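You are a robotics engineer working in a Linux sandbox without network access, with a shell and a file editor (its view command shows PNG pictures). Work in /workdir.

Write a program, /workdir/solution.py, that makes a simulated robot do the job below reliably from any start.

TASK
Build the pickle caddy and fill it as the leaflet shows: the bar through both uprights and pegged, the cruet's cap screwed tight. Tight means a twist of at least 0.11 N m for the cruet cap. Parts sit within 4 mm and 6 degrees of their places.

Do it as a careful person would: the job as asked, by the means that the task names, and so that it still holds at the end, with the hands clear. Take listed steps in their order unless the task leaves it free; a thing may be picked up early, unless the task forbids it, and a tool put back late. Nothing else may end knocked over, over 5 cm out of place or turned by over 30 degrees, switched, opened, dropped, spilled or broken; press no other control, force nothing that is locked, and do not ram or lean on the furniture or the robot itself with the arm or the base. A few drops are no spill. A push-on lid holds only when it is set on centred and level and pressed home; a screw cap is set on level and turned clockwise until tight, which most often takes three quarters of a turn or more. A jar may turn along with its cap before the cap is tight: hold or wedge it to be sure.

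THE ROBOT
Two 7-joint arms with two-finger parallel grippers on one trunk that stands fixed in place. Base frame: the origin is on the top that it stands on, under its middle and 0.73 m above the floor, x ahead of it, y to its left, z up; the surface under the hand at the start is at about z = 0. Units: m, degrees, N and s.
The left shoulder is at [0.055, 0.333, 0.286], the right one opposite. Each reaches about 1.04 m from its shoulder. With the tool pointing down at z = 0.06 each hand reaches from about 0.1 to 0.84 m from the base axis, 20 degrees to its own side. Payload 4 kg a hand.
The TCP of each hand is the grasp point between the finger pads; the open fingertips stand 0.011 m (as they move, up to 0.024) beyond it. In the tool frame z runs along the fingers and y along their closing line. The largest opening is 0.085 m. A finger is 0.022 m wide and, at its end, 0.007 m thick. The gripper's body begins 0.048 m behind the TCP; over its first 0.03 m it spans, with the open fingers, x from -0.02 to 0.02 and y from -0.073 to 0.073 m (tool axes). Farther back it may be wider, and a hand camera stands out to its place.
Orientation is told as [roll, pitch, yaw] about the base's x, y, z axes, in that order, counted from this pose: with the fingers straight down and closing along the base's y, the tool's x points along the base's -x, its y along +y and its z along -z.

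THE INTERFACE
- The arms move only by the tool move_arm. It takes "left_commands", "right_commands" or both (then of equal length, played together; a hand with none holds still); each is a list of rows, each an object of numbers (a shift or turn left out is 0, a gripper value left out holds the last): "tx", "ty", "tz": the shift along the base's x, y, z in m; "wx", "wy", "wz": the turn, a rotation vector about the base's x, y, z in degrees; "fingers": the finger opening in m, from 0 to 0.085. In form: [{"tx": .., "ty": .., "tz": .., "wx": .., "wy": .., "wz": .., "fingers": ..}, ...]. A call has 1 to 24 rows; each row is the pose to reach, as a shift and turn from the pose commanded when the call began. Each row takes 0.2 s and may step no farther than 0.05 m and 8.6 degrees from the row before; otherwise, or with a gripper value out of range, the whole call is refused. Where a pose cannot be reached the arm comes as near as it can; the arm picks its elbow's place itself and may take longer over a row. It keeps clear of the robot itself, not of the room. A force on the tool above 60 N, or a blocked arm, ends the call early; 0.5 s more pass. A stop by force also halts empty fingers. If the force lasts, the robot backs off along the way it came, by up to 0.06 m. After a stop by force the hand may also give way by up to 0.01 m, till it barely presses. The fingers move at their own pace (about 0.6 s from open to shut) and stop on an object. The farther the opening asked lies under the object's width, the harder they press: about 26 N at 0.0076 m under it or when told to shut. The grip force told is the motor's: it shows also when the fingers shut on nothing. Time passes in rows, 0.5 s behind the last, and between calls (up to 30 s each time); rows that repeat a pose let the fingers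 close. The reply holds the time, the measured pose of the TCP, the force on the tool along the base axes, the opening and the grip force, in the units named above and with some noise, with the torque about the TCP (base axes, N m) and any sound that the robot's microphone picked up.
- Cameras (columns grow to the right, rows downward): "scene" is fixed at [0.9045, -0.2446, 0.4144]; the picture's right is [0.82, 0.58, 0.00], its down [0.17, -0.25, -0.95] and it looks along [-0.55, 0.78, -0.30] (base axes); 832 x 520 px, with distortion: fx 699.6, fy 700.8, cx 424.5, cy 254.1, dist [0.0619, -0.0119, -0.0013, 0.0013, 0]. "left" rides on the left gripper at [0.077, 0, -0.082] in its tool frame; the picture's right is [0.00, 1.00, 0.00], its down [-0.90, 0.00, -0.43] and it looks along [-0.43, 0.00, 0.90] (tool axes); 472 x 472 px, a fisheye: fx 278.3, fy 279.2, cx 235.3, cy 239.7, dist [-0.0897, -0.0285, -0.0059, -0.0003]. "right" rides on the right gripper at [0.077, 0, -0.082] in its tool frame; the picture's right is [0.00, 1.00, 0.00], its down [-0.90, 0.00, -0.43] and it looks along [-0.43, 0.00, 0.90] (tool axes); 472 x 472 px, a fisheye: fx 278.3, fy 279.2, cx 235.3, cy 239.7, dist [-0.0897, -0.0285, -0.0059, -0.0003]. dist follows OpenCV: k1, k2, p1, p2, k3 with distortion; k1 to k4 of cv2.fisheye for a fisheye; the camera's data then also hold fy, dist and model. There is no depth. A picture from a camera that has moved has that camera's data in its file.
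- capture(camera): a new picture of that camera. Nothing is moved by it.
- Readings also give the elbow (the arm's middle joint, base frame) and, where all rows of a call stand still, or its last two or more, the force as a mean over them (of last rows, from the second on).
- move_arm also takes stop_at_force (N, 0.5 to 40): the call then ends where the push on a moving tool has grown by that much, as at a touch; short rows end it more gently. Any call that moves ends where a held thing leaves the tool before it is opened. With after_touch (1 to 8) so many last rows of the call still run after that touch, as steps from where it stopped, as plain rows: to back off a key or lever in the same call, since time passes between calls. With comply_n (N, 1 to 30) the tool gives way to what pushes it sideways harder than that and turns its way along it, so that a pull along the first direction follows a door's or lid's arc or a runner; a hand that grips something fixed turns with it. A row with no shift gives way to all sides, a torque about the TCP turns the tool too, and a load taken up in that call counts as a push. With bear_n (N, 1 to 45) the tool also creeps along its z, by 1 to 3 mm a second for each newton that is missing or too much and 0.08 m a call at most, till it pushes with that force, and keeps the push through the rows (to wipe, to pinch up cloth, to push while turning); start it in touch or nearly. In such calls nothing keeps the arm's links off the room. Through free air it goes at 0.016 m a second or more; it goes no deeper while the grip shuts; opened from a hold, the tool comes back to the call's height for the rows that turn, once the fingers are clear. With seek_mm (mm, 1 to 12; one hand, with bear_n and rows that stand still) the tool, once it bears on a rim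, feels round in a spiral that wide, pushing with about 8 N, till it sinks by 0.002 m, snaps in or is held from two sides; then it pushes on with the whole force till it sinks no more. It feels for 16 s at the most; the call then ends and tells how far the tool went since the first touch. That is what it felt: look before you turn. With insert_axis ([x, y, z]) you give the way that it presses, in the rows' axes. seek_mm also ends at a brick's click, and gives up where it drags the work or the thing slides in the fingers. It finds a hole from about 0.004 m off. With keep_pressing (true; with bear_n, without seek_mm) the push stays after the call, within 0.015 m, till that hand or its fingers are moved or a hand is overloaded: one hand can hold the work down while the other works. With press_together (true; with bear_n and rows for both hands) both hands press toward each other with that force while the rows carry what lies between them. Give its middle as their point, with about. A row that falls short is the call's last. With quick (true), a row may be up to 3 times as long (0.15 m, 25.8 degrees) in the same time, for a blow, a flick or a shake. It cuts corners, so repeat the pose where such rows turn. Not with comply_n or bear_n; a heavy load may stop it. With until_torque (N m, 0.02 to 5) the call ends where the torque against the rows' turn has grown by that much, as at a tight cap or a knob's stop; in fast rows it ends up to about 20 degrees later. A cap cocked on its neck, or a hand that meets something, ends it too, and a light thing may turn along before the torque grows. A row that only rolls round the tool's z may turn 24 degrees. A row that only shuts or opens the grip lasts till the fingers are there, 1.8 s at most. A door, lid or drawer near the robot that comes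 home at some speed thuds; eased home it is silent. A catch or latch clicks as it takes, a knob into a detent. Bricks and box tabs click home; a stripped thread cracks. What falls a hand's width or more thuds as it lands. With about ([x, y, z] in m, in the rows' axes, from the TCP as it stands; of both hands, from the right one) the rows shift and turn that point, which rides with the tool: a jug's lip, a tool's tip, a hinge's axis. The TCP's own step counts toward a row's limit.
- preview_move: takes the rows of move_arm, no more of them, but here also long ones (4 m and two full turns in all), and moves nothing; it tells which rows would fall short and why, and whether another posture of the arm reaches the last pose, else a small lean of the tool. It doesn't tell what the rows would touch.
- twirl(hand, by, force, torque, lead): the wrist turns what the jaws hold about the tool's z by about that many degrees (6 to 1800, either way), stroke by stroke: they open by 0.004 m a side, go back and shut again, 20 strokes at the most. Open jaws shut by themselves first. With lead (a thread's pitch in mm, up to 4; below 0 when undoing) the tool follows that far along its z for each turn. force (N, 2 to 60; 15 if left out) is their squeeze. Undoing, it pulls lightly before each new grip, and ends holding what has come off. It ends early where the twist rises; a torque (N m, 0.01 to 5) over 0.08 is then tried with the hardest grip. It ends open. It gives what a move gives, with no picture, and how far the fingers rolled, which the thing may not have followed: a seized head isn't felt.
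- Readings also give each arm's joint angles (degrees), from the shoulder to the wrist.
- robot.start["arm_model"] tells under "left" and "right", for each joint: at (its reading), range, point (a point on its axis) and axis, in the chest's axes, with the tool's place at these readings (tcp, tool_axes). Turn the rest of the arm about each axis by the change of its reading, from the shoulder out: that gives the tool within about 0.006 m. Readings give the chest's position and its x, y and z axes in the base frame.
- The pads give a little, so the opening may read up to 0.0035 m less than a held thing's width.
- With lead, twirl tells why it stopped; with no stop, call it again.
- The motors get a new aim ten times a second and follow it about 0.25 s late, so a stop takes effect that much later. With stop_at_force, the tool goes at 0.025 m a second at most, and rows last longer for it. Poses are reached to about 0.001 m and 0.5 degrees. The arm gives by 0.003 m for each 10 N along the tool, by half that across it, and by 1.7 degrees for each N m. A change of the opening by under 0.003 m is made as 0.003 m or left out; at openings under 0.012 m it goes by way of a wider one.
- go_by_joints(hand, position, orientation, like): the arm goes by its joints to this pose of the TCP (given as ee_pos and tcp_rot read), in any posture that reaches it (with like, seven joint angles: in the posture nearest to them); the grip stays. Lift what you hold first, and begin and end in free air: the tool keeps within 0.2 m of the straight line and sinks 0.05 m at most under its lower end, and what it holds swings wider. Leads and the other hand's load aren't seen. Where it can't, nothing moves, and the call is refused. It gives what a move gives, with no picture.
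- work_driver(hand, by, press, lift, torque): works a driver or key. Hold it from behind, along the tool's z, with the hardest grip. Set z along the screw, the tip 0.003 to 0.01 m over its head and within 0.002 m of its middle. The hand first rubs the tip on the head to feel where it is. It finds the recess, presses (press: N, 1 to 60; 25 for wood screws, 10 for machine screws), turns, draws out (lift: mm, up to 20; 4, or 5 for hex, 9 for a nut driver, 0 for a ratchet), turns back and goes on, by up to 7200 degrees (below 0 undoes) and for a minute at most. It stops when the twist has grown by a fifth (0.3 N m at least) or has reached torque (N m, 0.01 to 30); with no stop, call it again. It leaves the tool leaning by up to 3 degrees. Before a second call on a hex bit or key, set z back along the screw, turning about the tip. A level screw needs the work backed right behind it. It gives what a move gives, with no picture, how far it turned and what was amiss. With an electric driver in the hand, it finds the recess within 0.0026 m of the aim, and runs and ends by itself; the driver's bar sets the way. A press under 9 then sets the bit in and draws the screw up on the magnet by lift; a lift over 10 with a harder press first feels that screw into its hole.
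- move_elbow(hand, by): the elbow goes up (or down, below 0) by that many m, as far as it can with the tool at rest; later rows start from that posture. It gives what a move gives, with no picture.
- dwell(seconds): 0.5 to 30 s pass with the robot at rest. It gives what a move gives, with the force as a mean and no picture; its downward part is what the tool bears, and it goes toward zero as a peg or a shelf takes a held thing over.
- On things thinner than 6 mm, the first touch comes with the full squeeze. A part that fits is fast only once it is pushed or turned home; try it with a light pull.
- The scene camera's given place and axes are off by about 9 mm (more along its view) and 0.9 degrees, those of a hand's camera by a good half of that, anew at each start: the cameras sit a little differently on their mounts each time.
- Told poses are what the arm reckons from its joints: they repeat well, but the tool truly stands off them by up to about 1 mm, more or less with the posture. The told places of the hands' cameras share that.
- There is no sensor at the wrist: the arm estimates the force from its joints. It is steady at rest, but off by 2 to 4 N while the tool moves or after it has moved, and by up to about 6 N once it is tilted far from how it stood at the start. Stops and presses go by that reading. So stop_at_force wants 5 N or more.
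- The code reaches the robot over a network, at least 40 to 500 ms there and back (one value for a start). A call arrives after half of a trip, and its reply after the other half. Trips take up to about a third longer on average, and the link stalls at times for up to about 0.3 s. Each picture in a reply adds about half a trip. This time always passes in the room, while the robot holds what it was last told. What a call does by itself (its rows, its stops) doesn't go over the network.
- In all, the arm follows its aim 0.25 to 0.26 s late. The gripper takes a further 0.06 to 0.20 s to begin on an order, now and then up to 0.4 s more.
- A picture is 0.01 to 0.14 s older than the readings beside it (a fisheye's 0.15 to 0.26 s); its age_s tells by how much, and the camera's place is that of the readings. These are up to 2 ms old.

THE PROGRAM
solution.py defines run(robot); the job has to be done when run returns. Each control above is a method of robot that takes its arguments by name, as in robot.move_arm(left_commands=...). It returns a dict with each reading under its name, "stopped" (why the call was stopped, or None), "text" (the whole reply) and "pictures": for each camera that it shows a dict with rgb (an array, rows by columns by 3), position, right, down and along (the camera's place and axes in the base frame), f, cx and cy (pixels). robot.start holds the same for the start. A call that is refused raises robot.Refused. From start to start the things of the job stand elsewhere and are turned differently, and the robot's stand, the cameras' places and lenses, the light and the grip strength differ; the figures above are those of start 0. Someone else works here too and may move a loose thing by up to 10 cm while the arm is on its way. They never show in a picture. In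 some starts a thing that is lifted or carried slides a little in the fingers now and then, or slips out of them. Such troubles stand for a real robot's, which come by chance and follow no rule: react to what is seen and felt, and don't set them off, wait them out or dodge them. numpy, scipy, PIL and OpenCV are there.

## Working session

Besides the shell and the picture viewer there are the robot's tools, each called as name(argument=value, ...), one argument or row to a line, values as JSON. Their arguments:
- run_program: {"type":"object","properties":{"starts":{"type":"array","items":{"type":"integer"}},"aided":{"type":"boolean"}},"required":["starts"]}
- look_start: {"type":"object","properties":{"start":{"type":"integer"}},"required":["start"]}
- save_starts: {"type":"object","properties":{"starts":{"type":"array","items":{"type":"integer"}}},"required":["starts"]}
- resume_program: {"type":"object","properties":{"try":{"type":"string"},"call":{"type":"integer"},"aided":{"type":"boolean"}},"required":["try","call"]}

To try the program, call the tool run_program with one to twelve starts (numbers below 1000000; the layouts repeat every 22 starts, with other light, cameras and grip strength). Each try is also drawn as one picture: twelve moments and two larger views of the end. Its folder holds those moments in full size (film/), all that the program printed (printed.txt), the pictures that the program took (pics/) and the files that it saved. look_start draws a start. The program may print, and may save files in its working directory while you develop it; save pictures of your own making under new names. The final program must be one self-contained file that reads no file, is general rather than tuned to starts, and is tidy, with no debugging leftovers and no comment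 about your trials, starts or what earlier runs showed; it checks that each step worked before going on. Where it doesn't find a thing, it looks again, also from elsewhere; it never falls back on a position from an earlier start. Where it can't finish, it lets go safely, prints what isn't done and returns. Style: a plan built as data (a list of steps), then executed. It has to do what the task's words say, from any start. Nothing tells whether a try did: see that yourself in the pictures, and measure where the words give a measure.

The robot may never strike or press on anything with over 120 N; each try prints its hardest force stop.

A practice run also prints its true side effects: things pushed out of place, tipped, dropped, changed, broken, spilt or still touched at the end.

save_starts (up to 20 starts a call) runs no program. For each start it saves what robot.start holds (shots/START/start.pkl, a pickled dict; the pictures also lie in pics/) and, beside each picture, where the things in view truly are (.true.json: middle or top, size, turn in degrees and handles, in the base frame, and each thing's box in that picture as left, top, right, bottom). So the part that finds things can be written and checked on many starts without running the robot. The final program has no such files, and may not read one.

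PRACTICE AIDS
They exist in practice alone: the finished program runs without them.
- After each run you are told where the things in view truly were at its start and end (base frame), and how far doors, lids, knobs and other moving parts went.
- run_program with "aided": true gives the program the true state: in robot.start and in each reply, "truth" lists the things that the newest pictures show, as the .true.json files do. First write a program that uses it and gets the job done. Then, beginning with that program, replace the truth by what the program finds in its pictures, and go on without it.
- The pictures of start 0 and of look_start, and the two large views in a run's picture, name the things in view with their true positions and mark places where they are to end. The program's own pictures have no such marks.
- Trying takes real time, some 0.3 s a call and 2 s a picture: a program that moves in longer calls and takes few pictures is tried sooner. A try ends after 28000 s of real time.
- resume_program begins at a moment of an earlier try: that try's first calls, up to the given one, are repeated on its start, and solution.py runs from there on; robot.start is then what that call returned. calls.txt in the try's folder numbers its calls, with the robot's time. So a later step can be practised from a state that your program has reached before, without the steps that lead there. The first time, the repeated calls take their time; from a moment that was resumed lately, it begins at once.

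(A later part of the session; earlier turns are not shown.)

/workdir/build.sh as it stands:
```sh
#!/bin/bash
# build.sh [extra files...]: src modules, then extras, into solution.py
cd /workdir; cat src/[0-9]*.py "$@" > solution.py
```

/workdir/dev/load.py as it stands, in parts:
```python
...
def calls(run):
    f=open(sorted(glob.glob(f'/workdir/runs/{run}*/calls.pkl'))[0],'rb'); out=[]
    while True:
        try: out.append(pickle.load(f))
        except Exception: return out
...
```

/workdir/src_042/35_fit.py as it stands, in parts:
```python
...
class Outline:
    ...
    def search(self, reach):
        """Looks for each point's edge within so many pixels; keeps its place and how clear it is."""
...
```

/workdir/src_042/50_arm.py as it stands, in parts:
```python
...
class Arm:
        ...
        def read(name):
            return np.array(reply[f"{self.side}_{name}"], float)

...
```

```bash
cd /workdir; ./build.sh; cmp solution.py dev/solution_042.py && echo clean-same
cat seg.sh; echo; awk '/==== STEP blue crock/,0' runs/043_start139/log.txt | grep -v "^ *$" | cut -c1-210 | head -48
```

```text
clean-same
#!/bin/bash
# seg.sh RUN FROMCALL TOCALL
f=/workdir/runs/$1/log.txt
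sed -n "/  #$2 /,/  #$3 /p" $f | grep -v "dwel\|capt" | sed -E 's/ \(-?[0-9]+( -?[0-9]+){6}\)//; s/-0\.0+([ )])/0\1/g; s/([ (])0\.0+([ )])/\10\2/g' | cut -c1-${W:-200}

==== STEP blue crock call 116 t209
FIND_STRAYS set()
  #117 move 18  t216 (477.0 900.6 144.1) (16.2 7.9 -48.6) F(0.3 0.3 0.1) T(0.01 -0.09 -0.10) op65.5 (-44 50 18 62 -12 51 -70) 
  #118 dwel 0 second=0.5 t217 (477.0 900.3 144.4) (16.3 7.9 -48.6) F(0.3 0.3 -0.1) T(0.01 -0.11 -0.09) op65.5 (-44 50 18 63 -12 51 -70) 
  #119 capt
  #120 move 14  t221 (477.8 900.3 144.3) (-11.7 14.3 -151.7) F(0.9 0.0 1.0) T(-0.16 0.12 0.08) op65.5 (-53 50 -4 62 10 51 16) 
  #121 dwel 0 second=0.5 t222 (478.1 899.9 144.9) (-11.6 14.4 -151.6) F(1.0 -0.3 1.3) T(-0.20 0.17 -0.07) op65.5 (-53 50 -4 62 10 50 16) 
  #122 capt
LOCATE 0.64 blue crock (492.5 934.0 31.0) T16.2 err(0.5 -1.0 -2.0) trueT17 sc(63 33 64 19 19 19) cpu0
SET_RIGHT blue crock
TAKE blue crock cost2.9 grip[0, 0, 38] tilt14 roll9>5
  #123 move 3  t225 (496.8 919.6 100.6) (-11.2 8.0 -140.2) F(1.0 -0.5 0.7) T(0.04 0.13 0.02) op74.4 (-49 63 2 41 9 67 6) 
  #124 dwel 0 second=0.5 t226 (496.5 919.5 100.6) (-11.2 8.0 -140.2) F(1.3 -0.5 0.4) T(0.09 0.19 -0.01) op74.4 (-49 63 2 41 9 66 6) 
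  #125 capt
  #126 move 1  t228 (496.7 922.7 91.9) (-11.3 7.6 -142.1) F(1.1 -0.3 -0.1) T(0.01 0.33 -0.06) op74.4 (-49 64 1 40 9 66 8) 
  #127 move 9 stop_a=8 t230 (495.7 931.3 51.2) (-10.9 7.7 -142.4) F(0.8 -1.6 1.2) T(0.36 0.02 0.03) op74.4 (-50 68 1 40 9 63 9) 
  #128 move 1  t232 (495.7 931.1 51.4) (-10.9 7.7 -142.4) F(0.1 -1.6 1.8) T(0.20 -0.04 0.03) op55.9 (-50 67 1 40 9 63 9) 
TAKE blue crock (492.4 934.0 31.3) T16.4 err(0.4 -1.0 -1.7) trueT17 sc(75 66) cpu0
  #129 move 4  t234 (495.7 931.0 75.7) (-10.9 7.7 -142.4) F(0.5 0.0 -1.4) T(-0.01 0.02 0.01) op55.9 (-50 66 1 39 9 66 9) 
  #130 move 15  t236 (428.6 900.2 156.2) (-7.9 11.3 -136.3) F(1.5 -0.9 0.0) T(0.19 0.24 -0.03) op48.0 (-56 49 -2 61 8 58 6) ['heard: crash', 'stopped in row 5 (left hand): the held thing left the tool; the comm
!!!! TROUBLE the blue crock slipped out of the fingers
RECOVER 
  #131 move 3  t237 (427.0 893.0 185.8) (-7.9 11.2 -136.4) F(0.6 -0.6 0.2) T(0.12 0.14 -0.14) op48.0 (-55 46 -2 60 8 61 6) 
FIND_STRAYS set()
  #132 move 3  t239 (393.6 888.9 201.7) (8.4 15.9 -128.8) F(0.5 -0.4 0.2) T(0.07 0.07 -0.10) op48.0 (-70 42 -11 67 -5 57 15) 
  #133 dwel 0 second=0.5 t240 (393.6 889.8 201.0) (8.6 15.9 -128.7) F(0.3 -0.3 0.3) T(0.11 0.05 0.04) op48.0 (-70 43 -11 67 -5 57 15) 
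  #134 capt
  #135 move 5  t242 (441.0 869.3 202.0) (-18.1 2.1 -150.4) F(0.1 -0.7 -0.1) T(-0.02 0.14 -0.16) op48.0 (-47 47 0 56 18 70 12) 
  #136 dwel 0 second=0.5 t243 (440.2 868.9 202.0) (-18.1 2.2 -150.3) F(0.1 -0.9 -0.5) T(0.07 0.05 -0.21) op48.0 (-47 47 0 57 17 69 12) 
  #137 capt
LOCATE 0.03 blue crock (426.7 902.9 89.8) T11.7 err(-8584.3 5015.9 60799.8) trueT38 sc(0 0 0 0 0 0) cpu2
  #138 move 1  t247 (440.8 869.5 200.9) (-17.5 2.2 -150.3) F(0.6 -1.0 0.1) T(0.25 0.12 0.01) op48.0 (-47 48 0 56 17 70 12) 
  #139 dwel 0 second=0.5 t248 (440.7 869.4 200.9) (-17.6 2.2 -150.3) F(0.6 -1.0 0.1) T(0.23 0.13 0.01) op48.0 (-47 48 0 56 17 70 12) 
  #140 capt
  #141 move 5  t251 (393.8 888.7 202.2) (8.4 16.2 -128.9) F(0.5 -1.2 -1.1) T(0.24 0.04 0.06) op48.0 (-70 42 -10 68 -6 57 16) 
  #142 dwel 0 second=0.5 t252 (393.4 889.1 202.1) (8.4 16.1 -129.0) F(0.7 -1.1 -0.9) T(0.34 0.11 -0.02) op48.0 (-70 42 -10 68 -6 57 16) 
  #143 capt
LOCATE 0.03 blue crock (426.7 902.9 89.8) T11.7 err(-8584.3 5015.9 60799.8) trueT38 sc(0 0 0 0 0 0) cpu2
  #144 move 17  t259 (299.7 849.8 279.4) (0.0 0.3 -9.8) F(0.0 -0.3 0.1) T(0.10 0.15 -0.09) op85.2 (-54 39 25 58 -15 86 -96) 
  #145 move 1  t260 (300.0 850.3 280.0) (-0.1 -0.4 -9.9) F(0.5 -0.8 0.6) T(0.37 0.16 -0.08) op84.7 (-54 39 25 58 -16 86 -95) 
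  #146 dwel 0 second=0.5 t261 (299.9 850.4 280.2) (-0.1 -0.2 -10.0) F(0.4 -0.8 0.2) T(0.28 0.14 -0.04) op85.2 (-54 39 25 58 -15 86 -95) 
  #147 capt
  #148 move 7  t263 (330.4 619.5 280.5) (0.2 -0.1 -20.1) F(0.1 -1.9 -0.3) T(0.33 0.21 -0.01) op85.2 (-31 14 21 96 -5 71 -107) 
  #149 dwel 0 second=0.5 t265 (330.2 620.0 280.1) (0.1 0.0 -20.1) F(-0.3 -2.4 -0.2) T(0.33 0.11 -0.05) op84.7 (-31 14 21 96 -5 71 -107) 
  #150 capt
  #151 move 11  t268 (330.2 399.2 279.6) (-0.1 0.3 -90.0) F(0.9 -1.0 0.5) T(0.12 0.36 0.04) op84.7 (-12 -2 2 114 0 68 -76) 
  #152 dwel 0 second=0.5 t269 (330.2 399.8 279.7) (-0.1 0.3 -89.9) F(1.0 -0.8 0.5) T(0.10 0.36 0.04) op84.7 (-12 -2 2 114 0 68 -76) 
  #153 capt
```

```bash
cd /workdir; awk '/==== STEP cap/,0' runs/043_start138/log.txt | grep "^[A-Z!=]" | cut -c1-220 | head -60
```

```text
==== STEP cap call 262 t403
FIND_STRAYS set()
LOCATE 0.68 cap (212.4 387.5 19.6) T34.9 err(0.4 -0.5 -0.4) trueT29 sc(68 50 36 27 37 27) cpu0
SET_RIGHT cap
TAKE cap cost17.4 grip[0, 0, 9] tilt26 roll13>-80
TAKE cap (212.1 387.5 19.0) T34.6 err(0.1 -0.5 -1.0) trueT29 sc(72 69) cpu0
!!!! TROUBLE the cap slipped out of the fingers
RECOVER 
FIND_STRAYS set()
LOCATE 0.84 cap (353.8 397.2 26.0) T0.0 err(0.8 -0.8 0.0) trueT0 sc(9 84 35 28 48 45) cpu0
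TAKE cap cost2.8 grip[0, 0, 8] tilt0 roll-0>0
TAKE cap (353.8 397.3 26.0) T0.0 err(0.8 -0.7 0.0) trueT0 sc(80 82) cpu0
SEE_BASE base (407.1 683.6 24.0) T0.0 err(0.1 -0.4 0.0) trueT0 yawerr0.0 sc(81) cpu0
SEE_LOAD True slide0.0 cap (371.1 718.0 127.1) T0.6 err(0.1 -1.0 0.1) trueT1 inhand(-1.0 0.5 26.9)(-0.1 0.3 -57.3) sc(64) cpu0
INSERT height -0.6 sc(81 64) cpu0
SEE_BASE base (407.1 683.7 24.0) T0.0 err(0.1 -0.3 0.0) trueT0 yawerr0.1 sc(81) cpu0
IS_SEATED True cap (370.5 719.0 100.5) T0.0 err(0.5 -1.0 0.5) trueT0 sc(78) cpu0
SEE_BASE base (407.2 683.7 24.0) T0.0 err(0.2 -0.3 0.0) trueT0 yawerr0.1 sc(86) cpu0
TURN_CAP twist -0.010 angle 90 [(-47.0, 0.055, 0), (-131.0, 0.1, 0)] sc(86) cpu0
SEE_BASE base (407.5 683.7 24.0) T0.0 err(0.5 -0.3 0.0) trueT0 yawerr0.1 sc(86) cpu0
TURN_CAP twist -0.030 angle 90 [(-50.0, 0.055, 0), (139.0, 0.099, 0)] sc(86) cpu0
SEE_BASE base (407.4 683.9 24.0) T0.0 err(0.4 -1.1 0.0) trueT0 yawerr0.0 sc(86) cpu0
TURN_CAP twist 0.030 angle 90 [(-52.0, 0.055, 0), (49.0, 0.099, 0)] sc(86) cpu0
SEE_BASE base (407.4 683.9 24.0) T0.0 err(0.4 -1.1 0.0) trueT0 yawerr0.0 sc(86) cpu0
TURN_CAP twist 0.010 angle 90 [(-53.0, 0.055, 0), (-40.0, 0.098, 0)] sc(86) cpu0
SEE_BASE base (407.6 683.8 24.0) T0.0 err(0.6 -1.2 0.0) trueT0 yawerr0.0 sc(86) cpu0
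TURN_CAP twist 0.000 angle 90 [(-55.0, 0.055, 0), (-129.0, 0.097, 0)] sc(86) cpu0
SEE_BASE base (407.7 683.8 24.0) T0.0 err(0.7 -1.2 0.0) trueT0 yawerr-0.0 sc(87) cpu0
TURN_CAP twist 0.000 angle 90 [(-56.0, 0.055, 0), (141.0, 0.096, 0)] sc(87) cpu0
SEE_BASE base (407.6 683.8 24.0) T0.0 err(0.6 -1.2 0.0) trueT0 yawerr-0.0 sc(86) cpu0
TURN_CAP twist 0.060 angle 90 [(-61.0, 0.055, 0), (53.0, 0.096, 0)] sc(86) cpu0
SEE_BASE base (407.6 684.0 24.0) T0.0 err(0.6 -1.0 0.0) trueT0 yawerr-0.1 sc(85) cpu0
TURN_CAP twist 0.010 angle 90 [(-61.0, 0.055, 0), (-36.0, 0.095, 0)] sc(85) cpu0
SEE_BASE base (407.8 684.0 24.0) T0.0 err(0.8 -1.0 0.0) trueT0 yawerr-0.1 sc(86) cpu0
TURN_CAP twist 0.140 angle 45 [(-62.0, 0.055, 0), (-126.0, 0.094, 0)] sc(86) cpu0
SEE_BASE base (407.6 684.1 24.0) T0.0 err(0.6 -0.9 0.0) trueT0 yawerr-0.1 sc(87) cpu0
TURN_CAP twist 0.160 angle 45 [(-83.0, 0.055, 0), (-168.0, 0.094, 0)] sc(87) cpu0
SEE_BASE base (407.9 684.6 24.0) T0.0 err(0.9 -0.4 0.0) trueT0 yawerr-0.1 sc(87) cpu0
TURN_CAP twist 0.060 angle 45 [(-114.0, 0.055, 0), (161.0, 0.094, 0)] sc(87) cpu0
SEE_BASE base (408.0 684.5 24.0) T0.0 err(1.0 -0.5 0.0) trueT0 yawerr-0.2 sc(86) cpu0
TURN_CAP twist 0.120 angle 45 [(-146.0, 0.055, 0), (129.0, 0.094, 0)] sc(86) cpu0
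SEE_BASE base (407.7 684.6 24.0) T0.0 err(0.7 -0.4 0.0) trueT0 yawerr-0.2 sc(86) cpu0
TURN_CAP twist 0.180 angle 45 [(-175.0, 0.055, 0), (101.0, 0.094, 0)] sc(86) cpu0
SEE_BASE base (407.7 685.1 24.0) T0.0 err(0.7 0.1 0.0) trueT0 yawerr-0.2 sc(84) cpu0
IS_SEATED False cap (371.2 720.6 94.0) T0.0 err(12.2 4.6 -3.0) trueT11 sc(11) cpu0
IS_SEATED False cap (371.2 720.6 94.0) T0.0 err(12.2 4.6 -3.0) trueT11 sc(14) cpu0
!!!! TROUBLE the cap does not sit in its seat
RECOVER 
FIND_STRAYS set()
LOCATE 0.66 cap (358.9 714.5 96.1) T17.9 err(-0.1 -1.5 -0.9) trueT11 sc(77 54 42 73 72 53) cpu3
SET_RIGHT cap
TAKE cap cost6.4 grip[0, 0, 9] tilt3 roll28>27
TAKE cap (359.3 714.7 96.1) T14.9 err(0.3 -1.3 -0.9) trueT11 sc(78 81) cpu0
!!!! TROUBLE the hand did not get to its goal
RECOVER 
SEE_LOAD True slide0.0 cap (358.2 712.2 118.7) T14.5 err(3.2 1.2 -10.3) trueT14 inhand(2.3 -0.1 29.6)(-14.8 -0.0 -55.4) sc(19 14 13 13 13 16) cpu0
FIND_STRAYS set()
LOCATE 0.52 cap (370.9 716.8 92.3) T23.5 err(0.9 -4.2 -1.7) trueT0 sc(53 59 59 52 54 59) cpu2
SET_RIGHT cap
TAKE cap cost5.7 grip[0, 0, 9] tilt24 roll-1>-4
```

```bash
cd /workdir; n=$(grep -n "TURN_CAP twist 0.180" runs/043_start138/log.txt | cut -d: -f1); sed -n "$((n-9)),$((n+7))p" runs/043_start138/log.txt | grep -v "dwel\|capt" | sed -E 's/ \(-?[0-9]+( -?[0-9]+){6}\)//' | cut -c1-190; ls runs/043_start138 runs/043_start139; cat dev/t50.py | head -30
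```

```text
  #435 move 1  t631 (370.5 719.8 107.0) (0.2 -0.1 -110.2) F(-1.2 0.5 0.3) T(0.09 -0.15 -0.07) op41.3 
  #436 move 1  t633 (370.3 720.1 108.1) (0.3 -0.1 -109.7) F(-1.3 0.4 2.3) T(0.02 -0.05 -0.05) op31.9 
  #437 move 2  t634 (371.0 736.6 101.6) (4.2 -11.4 -110.3) F(0.9 -1.2 0.6) T(0.09 0.04 -0.08) op31.7 
  #438 move 8 bear_n=16.44 t636 (374.9 737.1 100.7) (11.2 -4.9 -154.9) F(3.1 -2.2 16.1) T(-0.22 0.08 0.34) op30.7 
  #439 move 1  t637 (374.7 737.0 100.8) (11.2 -4.7 -155.2) F(3.6 -1.5 9.6) T(-0.09 -0.08 0.22) op30.7 
  #440 move 1  t638 (374.4 736.8 101.0) (11.2 -4.6 -155.3) F(4.1 -0.8 4.4) T(-0.01 -0.16 0.17) op30.7 
  #441 move 1  t639 (374.0 736.6 101.2) (11.2 -4.6 -155.3) F(4.4 -0.4 2.6) T(0.01 -0.18 0.16) op30.7 
  #442 move 2  t640 (373.0 721.7 102.9) (0.4 0.6 -154.9) F(4.1 1.5 2.4) T(0.06 0.06 0.01) op30.7 
  #443 move 1  t642 (372.9 721.7 102.8) (0.4 0.6 -154.8) F(0.2 0.0 0.3) T(0.02 0.21 0.01) op40.8 
TURN_CAP twist 0.180 angle 45 [(-175.0, 0.055, 0), (101.0, 0.094, 0)] sc(86) cpu0
  #444 move 4  t643 (369.4 721.0 150.8) (0.2 0.0 -154.8) F(-0.5 -0.4 1.3) T(0.16 0.03 -0.10) op40.8 
SEE_BASE base (407.7 685.1 24.0) T0.0 err(0.7 0.1 0.0) trueT0 yawerr-0.2 sc(84) cpu0
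IS_SEATED False cap (371.2 720.6 94.0) T0.0 err(12.2 4.6 -3.0) trueT11 sc(11) cpu0
  #447 move 3  t646 (371.5 719.8 190.9) (0.1 0.2 -150.3) F(-1.7 0.1 -0.4) T(-0.08 -0.15 -0.03) op40.8 
runs/043_start138:
calls.pkl
calls.txt
film
film.png
log.txt
pics
printed.txt
solution.py
states.pkl

runs/043_start139:
calls.pkl
calls.txt
film
film.png
log.txt
pics
printed.txt
solution.py
states.pkl
import pickle,sys,numpy as np
run,names,c0,c1=sys.argv[1],sys.argv[2].split(','),int(sys.argv[3]),int(sys.argv[4])
f=open('/workdir/runs/%s/calls.pkl'%run,'rb'); n=-1; last=None
while True:
    try: name,k,r=pickle.load(f)
    except Exception: break
    n+=1
    if c0<=n<=c1 and not isinstance(r,str) and r.get('truth'):
        s=' | '.join('%s %s y%.0f t%d'%(x['name'][-7:],np.round(np.array(x['centre'])*1000).astype(int).tolist(),x['yaw'],x['tilt']) for x in r['truth'] if any(m in x['name'] for m in names))
        if s!=last: print(n,s)
        last=s
```

View /workdir/runs/043_start139/film.png

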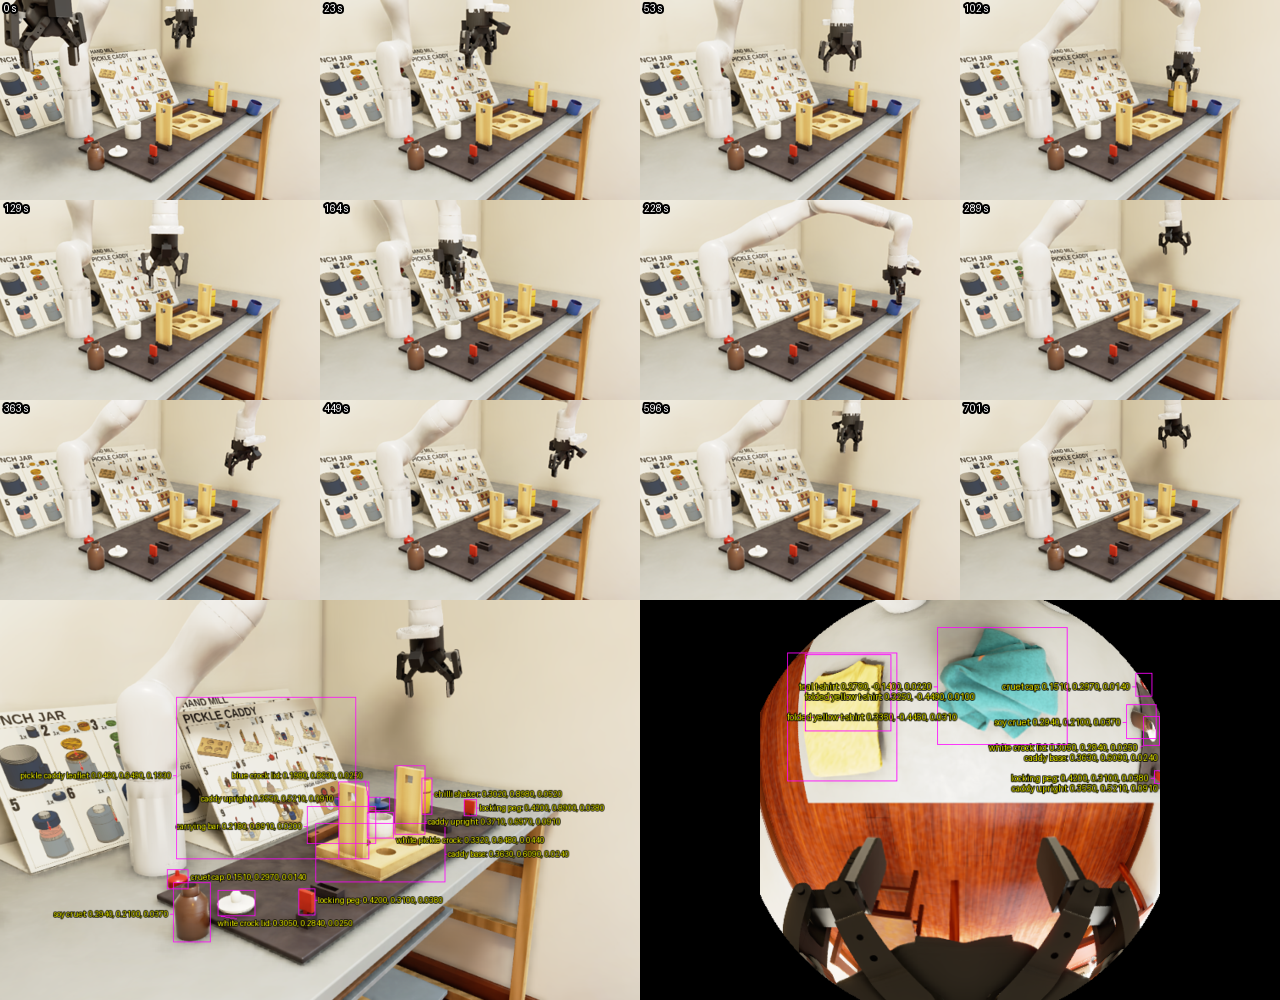

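```bash
cd /workdir; export OMP_NUM_THREADS=1 OPENBLAS_NUM_THREADS=1; grep -l "heard: crash" runs/*/log.txt; echo ---; for f in runs/0[234]*/log.txt; do grep -B1 "TROUBLE the \(blue crock\|white crock\|cruet\|shaker\|white lid\|blue lid\) slipped" $f | grep -v "^--" | paste - - | sed -E "s/ \(-?[0-9]+( -?[0-9]+){6}\)//; s/ F\(.*op/ op/; s/\(left hand\).*TROUBLE//; s/^ *//" | sed "s|^|${f:5:12} |" | cut -c1-170; done | head -50; echo ---; python3 - <<'E'
import glob,re,collections
C=collections.Counter()
for f in sorted(glob.glob('runs/04[13]_*/log.txt')):
    L=open(f).read().split('\n'); on=False; drops=[]
    for i,l in enumerate(L):
        if l.startswith('==== STEP'): on='STEP cap' in l
        m=re.search(r'move (\d+) bear_n=([\d.]+).*op([\d.]+)',l)
        if on and m and float(m.group(2))>12:
            p=re.search(r'op([\d.]+)',L[i-1]); d=float(p.group(1))-float(m.group(3)); C[round(d*2)/2]+=1
print(sorted(C.items()))
E
```

```text
runs/027_start32/log.txt
runs/043_start139/log.txt
---
026_start15/ #242 move 20  t442 (416.2 488.3 188.4) (-0.1 0.3 -131.2) opped in row 7  the blue crock slipped out of the fingers
027_start23/ #385 move 1  t601 (390.4 646.6 125.6) (0.3 -0.1 -145.1) op48.9 	!!!! TROUBLE the white crock slipped out of the fingers
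027_start23/ #698 move 1  t1148 (399.2 388.8 149.5) (2.5 10.3 107.3) op38.1 	!!!! TROUBLE the cruet slipped out of the fingers
027_start23/ #864 move 1  t1469 (218.1 882.7 128.6) (0.3 -3.7 -54.6) op26.5 	!!!! TROUBLE the shaker slipped out of the fingers
027_start25/ #122 move 1  t229 (346.6 646.0 129.4) (-0.4 -9.8 170.2) op48.1 	!!!! TROUBLE the white crock slipped out of the fingers
027_start25/ #215 move 1  t384 (346.2 696.4 171.9) (0.1 0.1 -149.3) op6.8 	!!!! TROUBLE the white lid slipped out of the fingers
027_start25/ #341 move 1  t714 (368.4 661.1 159.5) (0.1 0.0 -167.9) op26.5 	!!!! TROUBLE the shaker slipped out of the fingers
027_start28/ #149 move 1  t256 (319.1 272.7 103.7) (-13.0 -9.5 154.0) op7.2 	!!!! TROUBLE the white lid slipped out of the fingers
027_start28/ #332 move 1  t575 (359.4 1076.0 77.4) (8.3 29.6 -65.5) op25.6 	!!!! TROUBLE the shaker slipped out of the fingers
027_start29/ #252 move 1  t484 (352.8 397.0 99.0) (-0.1 -10.2 -169.6) op7.5 	!!!! TROUBLE the white lid slipped out of the fingers
027_start30/ #217 move 1  t348 (351.3 516.4 122.0) (0.1 0.3 -139.2) op48.4 ['hardest press of base, trunk or arm so far: 66 N']	!!!! TROUBLE the white crock slipped out o
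027_start30/ #265 move 1  t418 (448.5 649.0 150.4) (0.0 0.4 -178.4) op48.4 ['hardest press of base, trunk or arm so far: 66 N']	!!!! TROUBLE the blue crock slipped out of
027_start30/ #385 move 1  t596 (416.0 660.6 131.3) (-0.2 0.0 -130.0) op38.1 ['hardest press of base, trunk or arm so far: 66 N']	!!!! TROUBLE the cruet slipped out of the
027_start31/ #364 move 1  t612 (336.0 450.0 85.3) (-0.1 -0.1 -165.0) op48.0 	!!!! TROUBLE the white crock slipped out of the fingers
027_start31/ #508 move 1  t826 (319.5 890.1 85.4) (0.1 0.2 -120.0) op48.4 	!!!! TROUBLE the blue crock slipped out of the fingers
027_start31/ #881 move 1  t1559 (438.1 708.9 145.7) (-0.1 10.1 -117.6) op26.4 	!!!! TROUBLE the shaker slipped out of the fingers
027_start32/ #101 move 1  t171 (390.3 456.3 117.7) (-2.3 -5.6 -162.7) op47.5 	!!!! TROUBLE the white crock slipped out of the fingers
027_start32/ #419 move 1  t604 (427.2 596.8 248.4) (-0.2 0.2 -135.0) op6.7 	!!!! TROUBLE the white lid slipped out of the fingers
027_start32/ #805 move 1  t1247 (391.5 1085.0 76.3) (10.0 29.8 -84.9) op25.6 	!!!! TROUBLE the shaker slipped out of the fingers
027_start33/ #126 move 1  t207 (376.9 600.9 123.3) (0.0 -9.9 -100.9) op48.0 	!!!! TROUBLE the white crock slipped out of the fingers
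027_start33/ #243 move 1  t381 (375.2 637.7 130.3) (0.3 -0.1 -103.6) op6.8 	!!!! TROUBLE the blue lid slipped out of the fingers
027_start34/ #102 move 1  t211 (420.7 690.9 207.9) (-0.3 0.2 -109.9) op48.4 	!!!! TROUBLE the white crock slipped out of the fingers
027_start34/ #301 move 1  t699 (385.4 700.3 243.6) (0.2 10.3 -148.4) op48.4 	!!!! TROUBLE the blue crock slipped out of the fingers
027_start35/ #183 move 1  t368 (363.2 618.9 126.2) (0.1 0.1 -75.0) op48.5 	!!!! TROUBLE the white crock slipped out of the fingers
027_start35/ #291 move 1  t576 (394.6 419.0 142.7) (-0.1 -0.1 -149.9) op7.3 	!!!! TROUBLE the white lid slipped out of the fingers
027_start36/ #198 move 1  t322 (270.3 362.8 98.3) (0.1 -10.2 -145.5) op7.7 	!!!! TROUBLE the white lid slipped out of the fingers
030_start60/ #220 move 15  t358 (497.2 343.4 164.1) (0.4 9.8 -136.0) opped in row 4  the cruet slipped out of the fingers
030_start64/ #240 move 21  t413 (386.0 454.4 119.6) (-0.1 9.8 133.8) opped in row 7  the cruet slipped out of the fingers
031_start73/ #190 move 23  t321 (390.1 433.0 149.6) (0.0 0.0 -156.4) opped in row 7  the white lid slipped out of the fingers
033_start75/ #198 move 5  t310 (264.9 913.5 75.6) (0.2 0.4 -107.5) opped in row 5  the blue lid slipped out of the fingers
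033_start83/ #143 move 23  t277 (482.3 763.7 183.5) (0.0 -10.2 -38.8) opped in row 8  the blue crock slipped out of the fingers
038_start89/ #242 move 22  t388 (351.9 282.6 109.2) (-0.1 -34.8 92.2) opped in row 4  the cruet slipped out of the fingers
038_start91/ #214 move 4  t373 (195.3 839.4 74.7) (-0.1 -0.1 -96.0) opped in row 4  the blue lid slipped out of the fingers
043_start138 #210 move 5  t326 (186.2 963.6 67.3) (15.3 2.3 -95.9) op7.7 	!!!! TROUBLE the blue lid slipped out of the fingers
043_start139 #130 move 15  t236 (428.6 900.2 156.2) (-7.9 11.3 -136.3) opped in row 5  the blue crock slipped out of the fingers
---
[(-1.0, 1), (-0.5, 15), (0.0, 66), (0.5, 81), (1.0, 24), (1.5, 11)]
```

```bash
cd /workdir; sed -n '/^def route/,/^def [a-z_]*(.*):$/p' src/55_plan.py | head -70; grep -n "^def \|^class " src/55_plan.py | tr '\n' ' ' | cut -c1-1500
```

```text
def route(start, goal, body, things):
    """Poses from start to goal, round the shoulder, never under the bar, and just high enough for the body to pass."""
    def in_the_open(tool):
        poses = (backed(tool, distance) for distance in np.arange(0, 0.12, 10 * MM))
        return next((pose for pose in poses if gaps(carry(pose, body), roofed).min() > MARGINS[1]), tool)

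    def raised(values, lift):
        height = values[2] + lift
        radius = np.clip(values[1], *np.sqrt(np.maximum(np.square([SHORTEST_SPAN, 0.727]) - height ** 2, 0)))
        return from_polar(np.r_[values[0], radius, height, values[3:]])

    roofed = [Thing("under the bar", UNDER_BAR, pose=thing.pose) for thing in things
              if thing.solid is BAR and thing.centre[2] > 0.1]
    first, last = in_the_open(start), in_the_open(goal)
    a, b = polar(first), polar(last)
    count = int(max(gap_between(first, last)[0] / (20 * MM), norm((b - a)[3:]) / (9 * DEG))) + 2
    ways, lifts = np.linspace(a, b, count), []
    for values in ways:
        clear = (lift for margin, lift in itertools.product(MARGINS, np.arange(0, 0.3, 10 * MM))
                 if gaps(carry(raised(values, lift), body), things + roofed, margin).min() >= margin)
        lifts.append(next(clear, None))
    if None in lifts:
        raise Trouble("there is no free way for the hand")
    rising = np.minimum(np.maximum.accumulate(lifts), np.maximum.accumulate(lifts[::-1])[::-1])
    lifts = np.max([rising, np.r_[rising[1:], 0], np.r_[0, rising[:-1]]], axis=0)
    return [start, first] + [raised(values, lift) for values, lift in zip(ways, lifts)] + [last, goal]


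def leans(*tilts):
12:def polar(tool): 21:def from_polar(values): 27:def column_gap(tool): 33:def strain(tool): 49:def hand_skin(millimetres): 60:def hand_points(tool, opening): 64:def gaps(points, things, enough=20 * MM): 76:def crowding(points, things): 82:def shoulder_crowding(tool, things): 91:def route(start, goal, body, things): 119:def leans(*tilts): 124:def viewpoints(thing, others, opening, near): 153:class Grip: 199:class Hold: 208:def easy_poses(thing, grip, slant, others, opening): 226:def find_hold(thing, goals, others, grips, avoid=(), most_slant=180): 257:def roomy_shifts(thing, others): 273:def find_drag(thing, others): 
```

```bash
cd /workdir; export OMP_NUM_THREADS=1 OPENBLAS_NUM_THREADS=1; grep -B4 -A2 "heard: crash" runs/027_start32/log.txt | grep -v "dwel\|capt" | sed -E 's/ \(-?[0-9]+( -?[0-9]+){6}\)//' | cut -c1-200; python3 - <<'E'
import pickle,numpy as np
f=open('runs/043_start139/calls.pkl','rb'); n=-1
while n<131:
    name,k,r=pickle.load(f); n+=1
    if n in(129,130,131) and name=='move_arm':
        rows=k['left_commands']; print(n,len(rows),[(round(x['tx']*1e3),round(x['ty']*1e3),round(x['tz']*1e3)) for x in rows][:9], r['t'])
        if 'crash' in r['text']: print(r['text'][-420:]); print([(x['name'],x['centre']) for x in r.get('truth') or [] if 'blue' in x['name'] or 'radish' in x['name']])
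from PIL import Image
import glob
fs=sorted(glob.glob('runs/043_start139/pics/*_left.png')); ids=[int(f.split('/')[-1][:3]) for f in fs]
sel=[f for f,i in zip(fs,ids) if 126<=i<=150][:4]; print(sel)
W=Image.new('RGB',(4*400,400))
for k,f in enumerate(sel): W.paste(Image.open(f).resize((400,400)),(k*400,0))
W.save('pics/s139.png')
E
```

```text
  #415 move 1  t597 (365.8 364.9 50.3) (0.0 0.1 -172.8) F(-0.3 -0.3 -1.0) T(-0.11 -0.15 -0.05) op15.6 
TAKE white lid (365.9 364.7 25.1) T0.0 err(-0.1 -0.3 0.1) trueT0 sc(83 84) cpu0
  #416 move 5  t598 (366.4 364.6 74.7) (-0.1 0.1 -172.8) F(-0.1 -0.3 -1.5) T(0.07 -0.11 -0.19) op15.6 
  #417 move 5  t600 (410.4 453.5 125.1) (0.2 0.0 -156.4) F(0.3 1.3 -3.0) T(-0.35 -0.26 -0.09) op15.6 
  #418 move 8  t603 (427.2 597.0 248.4) (-0.2 0.2 -134.9) F(0.9 0.7 0.0) T(-0.02 0.04 0.19) op21.6 ['heard: crash, thud']
DROP white lid row 11 of 17 (427.2 597.0 248.4)
  #419 move 1  t604 (427.2 596.8 248.4) (-0.2 0.2 -135.0) F(0.9 0.8 -0.3) T(-0.03 0.05 0.19) op6.7 
129 4 [(0, 0, 6), (0, 0, 12), (0, 0, 18), (0, 0, 24)] 233.7
130 15 [(-3, -1, 37), (-19, -8, 70), (-19, -8, 70), (-44, -20, 80), (-80, -38, 80), (-114, -58, 81), (-130, -69, 78), (-143, -78, 67), (-155, -87, 43)] 235.7
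: 0.0852
right_grip_force: 0.0
right_joint angles: [22.9, 6.8, 5.9, 95.0, -0.7, 78.2, 163.0]
right_elbow: [0.1091, -0.3148, 0.7044]
left joints allow a turn about the tool's z of: [190.0, -210.0]
chest position: [0.0, 0.0001, 0.2859]
chest axes: [[1.0, 0.0001, 0.0], [-0.0001, 1.0, 0.0], [0.0, 0.0, 1.0]]
heard: crash
stopped in row 5 (left hand): the held thing left the tool; the commanded pose is now the measured one
[('blue pickle crock', [9.011, -4.113, -60.71]), ('blue crock lid', [0.198, 0.863, 0.025])]
131 3 [(0, -2, 10), (-1, -5, 19), (-1, -7, 29)] 237.1
['runs/043_start139/pics/126_left.png', 'runs/043_start139/pics/131_left.png', 'runs/043_start139/pics/140_left.png', 'runs/043_start139/pics/144_left.png']
```

View /workdir/pics/s139.png

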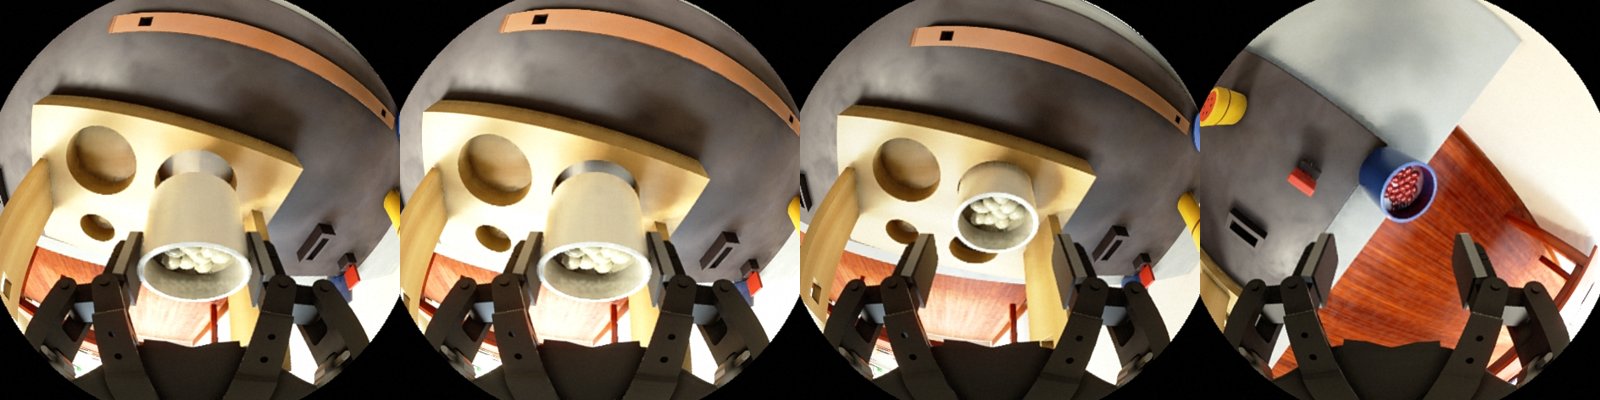

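```bash
cd /workdir; sed -n '440,474p' runs/042_start121/calls.txt | awk '{printf "%s:%s:%s ", $1,$2,substr($4,1,4)}'; echo; cat > solution.py <<'E'
import numpy as np
def show(r,tag):
    print(tag,r['t'],r['left_ee_pos'],r['left_tcp_rot'],r['left_opening'])
    for x in r.get('truth') or []:
        if any(m in x['name'] for m in ('bar','upright','caddy base')): print('  ',{k:v for k,v in x.items() if k in('name','centre','yaw','tilt')})
def run(robot):
    show(robot.start,'start')
    show(robot.capture(camera='scene'),'scene')
E
cat dev/mkcap.py | head -40
```

```text
440:695.3:move 441:696.1:move 442:697.3:move 443:698.8:move 444:699.9:dwel 445:700.0:capt 446:701.8:move 447:702.9:dwel 448:703.1:capt 449:705.0:move 450:706.1:dwel 451:706.2:capt 452:708.2:move 453:709.3:dwel 454:709.5:capt 455:710.5:move 456:712.7:move 457:713.9:move 458:715.4:move 459:720.7:move 460:721.9:dwel 461:722.0:capt 462:723.5:move 463:724.7:dwel 464:724.8:capt 465:725.7:move 466:726.5:move 467:728.6:move 468:729.7:dwel 469:729.8:capt 470:731.3:move 471:732.5:dwel 472:732.6:capt 473:733.5:move 474:734.4:move 
"""mkcap.py RUN CAPTURE STEP [laststep]: goes on from the state at that capture"""
import sys,pickle,subprocess
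sys.argv,a=sys.argv[:1],sys.argv[1:]
src=open('/workdir/dev/mkres.py').read().split('run,name=')[0]; exec(src)
S=states(a[0]); name=a[2]; last=a[3] if len(a)>3 else 'peg 2'
open('/workdir/dev/_res.py','w').write(f'''
_ST={plain(S[int(a[1])])!r}
def _main(robot):
    if robot.start['t']<1: return _run(robot)
    w=Worker(robot); _restore(w,_ST)
    for step in PLAN:
        if step.part not in w.seats or step.part=={name!r}:
            if not carry_out(w,step): break
        if step.part=={last!r}: break
    if 'peg 2' in w.seats: print('review',[s.part for s in review(w)])
    w.withdraw()
''')
subprocess.run(['/workdir/build.sh','dev/trace.py','dev/_res.py'])
```

resume_program(
  try="042_start121",
  call=469,
  aided=true,
)

```text
start 121: the program crashed; ended at 730 s after 1 calls; force stops 0; side effects: caddy bar is still touched; picture: runs/044_start121/film.png
truly, at the start (base frame, m): caddy base middle [0.341, 0.6, 0.024], turned 91.0 degrees; white pickle crock middle [0.491, 0.632, 0.033], turned 32.0 degrees; blue pickle crock middle [0.298, 0.772, 0.038], turned -29.0 degrees; soy cruet middle [0.455, 0.216, 0.037], turned -67.0 degrees; chilli shaker middle [0.358, 0.904, 0.052], turned -159.0 degrees; caddy upright middle [0.395, 0.401, 0.085], turned 91.0 degrees; locking peg middle [0.427, 0.312, 0.038], turned 91.0 degrees; caddy upright middle [0.386, 0.801, 0.085], turned 91.0 degrees; locking peg middle [0.414, 0.892, 0.038], turned 91.0 degrees; carrying bar middle [0.211, 0.598, 0.02], turned 91.0 degrees; white crock lid middle [0.303, 0.233, 0.023], turned -4.0 degrees; blue crock lid middle [0.215, 0.787, 0.025], turned 173.0 degrees; cruet cap middle [0.164, 0.355, 0.021], turned 170.0 degrees; pickle caddy leaflet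 middle [0.045, 0.6, 0.133], turned 90.0 degrees; folded yellow t-shirt middle [0.335, -0.445, 0.031], turned 91.0 degrees; folded yellow t-shirt middle [0.325, -0.449, 0.01], turned 89.0 degrees
truly, at the end (base frame, m): caddy base middle [0.34, 0.602, 0.024], turned 91.0 degrees; white pickle crock middle [0.376, 0.567, 0.044], turned 48.0 degrees; blue pickle crock middle [0.375, 0.639, 0.044], turned -27.0 degrees; soy cruet middle [0.304, 0.565, 0.055], turned 158.0 degrees; chilli shaker middle [0.304, 0.638, 0.058], turned -178.0 degrees; caddy upright middle [0.341, 0.518, 0.091], turned 91.0 degrees; locking peg middle [0.427, 0.312, 0.038], turned 91.0 degrees; caddy upright middle [0.338, 0.69, 0.091], turned 91.0 degrees; locking peg middle [0.414, 0.892, 0.038], turned 91.0 degrees; carrying bar middle [0.343, 0.39, 0.141], turned 91.0 degrees; white crock lid middle [0.376, 0.567, 0.077], turned 80.0 degrees; blue crock lid middle [0.374, 0.639, 0.077], turned 157.0 degrees; cruet cap middle [0.304, 0.565, 0.094], turned -48.0 degrees; black board middle [0.321, 0.6, 0.015], turned 91.0 degrees; teal t-shirt middle [0.278, -0.14, 0.022], its own corners (two of the hem, then the upper outer ends) [[0.329, -0.117, 0.003], [0.274, -0.146, 0.002], [0.246, -0.078, 0.001], [0.322, -0.255, 0.002]], the middle of its top edge [0.233, -0.175, 0.002], 22% lying open; folded yellow t-shirt middle [0.335, -0.445, 0.031], turned 91.0 degrees
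start 729.8 [0.3438, 0.3647, 0.1628] [0.1, 0.1, -89.2] 0.016
   {'name': 'caddy base', 'centre': [0.34, 0.602, 0.024], 'yaw': 91.0, 'tilt': 0}
   {'name': 'caddy upright', 'centre': [0.341, 0.518, 0.091], 'yaw': 91.0, 'tilt': 4}
   {'name': 'caddy upright', 'centre': [0.338, 0.69, 0.091], 'yaw': 91.0, 'tilt': 0}
   {'name': 'carrying bar', 'centre': [0.343, 0.39, 0.141], 'yaw': 91.0, 'tilt': 1}
Traceback (most recent call last):
  File "solution.py", line 8, in run
    show(robot.capture(camera='scene'),'scene')
    ~~~~^^^^^^^^^^^^^^^^^^^^^^^^^^^^^^^^^^^^^^^
  File "solution.py", line 3, in show
    print(tag,r['t'],r['left_ee_pos'],r['left_tcp_rot'],r['left_opening'])
              ~^^^^^
KeyError: 't'
```

```bash
cd /workdir; ./build.sh; export OMP_NUM_THREADS=1 OPENBLAS_NUM_THREADS=1; awk '/==== STEP bar/,/ENTER/' runs/043_start121/log.txt | grep -v "dwel\|capt" | sed -E 's/ \(-?[0-9]+( -?[0-9]+){6}\)//' | cut -c1-170 | tail -17; python3 - <<'E'
import glob,re,collections
out=[]
for f in sorted(glob.glob('runs/03[018]_*/log.txt')+glob.glob('runs/043_*/log.txt')):
    s=open(f).read()
    if '==== STEP bar' not in s: continue
    s=s.split('==== STEP bar')[1].split('==== STEP peg')[0]
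    parts=s.split('ENTER_WINDOW')[:-1]
    out.append(f[5:-8].replace('_start',':')+'='+','.join(str(p.count('stop_a=6')) for p in parts))
print(' '.join(out))
E
```

```text
TAKE bar cost2.8 grip[24, 0, 0] tilt0 roll-34>-87
  #441 move 3  t697 (210.5 572.7 89.7) (0.4 -0.2 -88.9) F(-1.2 0.5 -1.2) T(-0.07 -0.13 -0.11) op34.4 
  #444 move 1  t699 (211.1 572.2 79.0) (0.0 0.1 -88.4) F(-1.5 0.6 0.6) T(-0.03 -0.22 -0.12) op34.4 
  #445 move 8 stop_a=8 t701 (211.0 571.4 39.4) (-0.1 0.1 -88.9) F(-1.0 -2.0 -3.2) T(0.33 -0.26 -0.01) op34.4 
  #446 move 1  t702 (211.0 571.4 39.4) (-0.1 0.1 -88.9) F(-0.9 -2.0 -3.2) T(0.37 -0.27 -0.03) op16.0 
TAKE bar (210.4 596.1 20.0) T0.0 err(-0.6 -1.9 -0.0) trueT0 yawerr0.2 sc(85 72) cpu0
  #447 move 4  t704 (211.5 571.7 64.7) (-0.1 0.1 -89.0) F(-2.2 -1.5 -0.7) T(0.19 -0.29 -0.06) op16.0 
  #448 move 22  t709 (343.8 352.4 161.1) (-0.2 0.0 -88.9) F(-2.0 -0.8 0.4) T(0.05 -0.27 -0.07) op16.0 
SEE_BASE base (340.2 602.0 24.0) T0.0 err(0.2 0.0 0.0) trueT0 yawerr0.1 sc(89) cpu0
  #451 move 6  t712 (344.8 351.7 161.6) (-0.2 0.0 -88.9) F(-0.9 0.2 0.6) T(-0.06 -0.12 -0.10) op16.0 
SEE_BASE base (340.1 602.1 24.0) T0.0 err(0.1 0.1 0.0) trueT0 yawerr0.1 sc(87) cpu0
SEE_LOAD True slide0.0 bar (345.2 375.9 142.4) T0.1 err(0.2 -2.1 0.4) trueT0 yawerr0.2 inhand(24.3 0.8 19.4)(0.1 -0.1 -57.3) sc(84) cpu0
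  #454 move 1  t715 (344.3 352.4 161.8) (-0.2 0.0 -88.9) F(-0.3 -0.1 0.2) T(0.02 -0.05 -0.09) op16.0 
  #455 move 1  t716 (344.5 357.8 162.3) (0.3 0.3 -89.4) F(-0.8 -2.4 -1.7) T(0.31 -0.11 -0.14) op16.0 
  #456 move 10 stop_a=6 t718 (343.5 375.3 161.6) (-0.2 0.0 -88.9) F(-2.7 -3.1 0.2) T(0.43 -0.38 -0.19) op16.0 
SEE_BASE base (340.5 602.1 24.0) T0.0 err(0.5 0.1 0.0) trueT0 yawerr0.0 sc(92) cpu0
ENTER_WINDOW True tip -77.7 sc(87 84 92) cpu0
030:40=1,1 030:41=1,1 030:43=1,1 030:47=1,1 030:56=1,1 030:58=1,1 030:59=1,1 030:60=1,1 030:61=1,1 030:62=1,1 030:63=1,1 030:64=1,1 031:56=1,1 031:62=1,1 031:65=1,1 031:66=1,1 031:67=1,1 031:68=1,1 031:69=1,1 031:70=1,1 031:71=1,1 031:72=1,1 031:73=1,1 031:74=1,1 038:87=1,1 038:88=1,1 038:89=1,1 038:90=2,1 038:91=12,1 038:92=1,1 038:93=1,1 038:94=1,1 038:95=1,1 038:96=1,1 038:97=1,1 038:98=1,1 043:121=1,1 043:132=1,1 043:133=1,1 043:134=1,1 043:135=1,1 043:136=1,1 043:137=1,1 043:140=1,1 043:141=1,1
```

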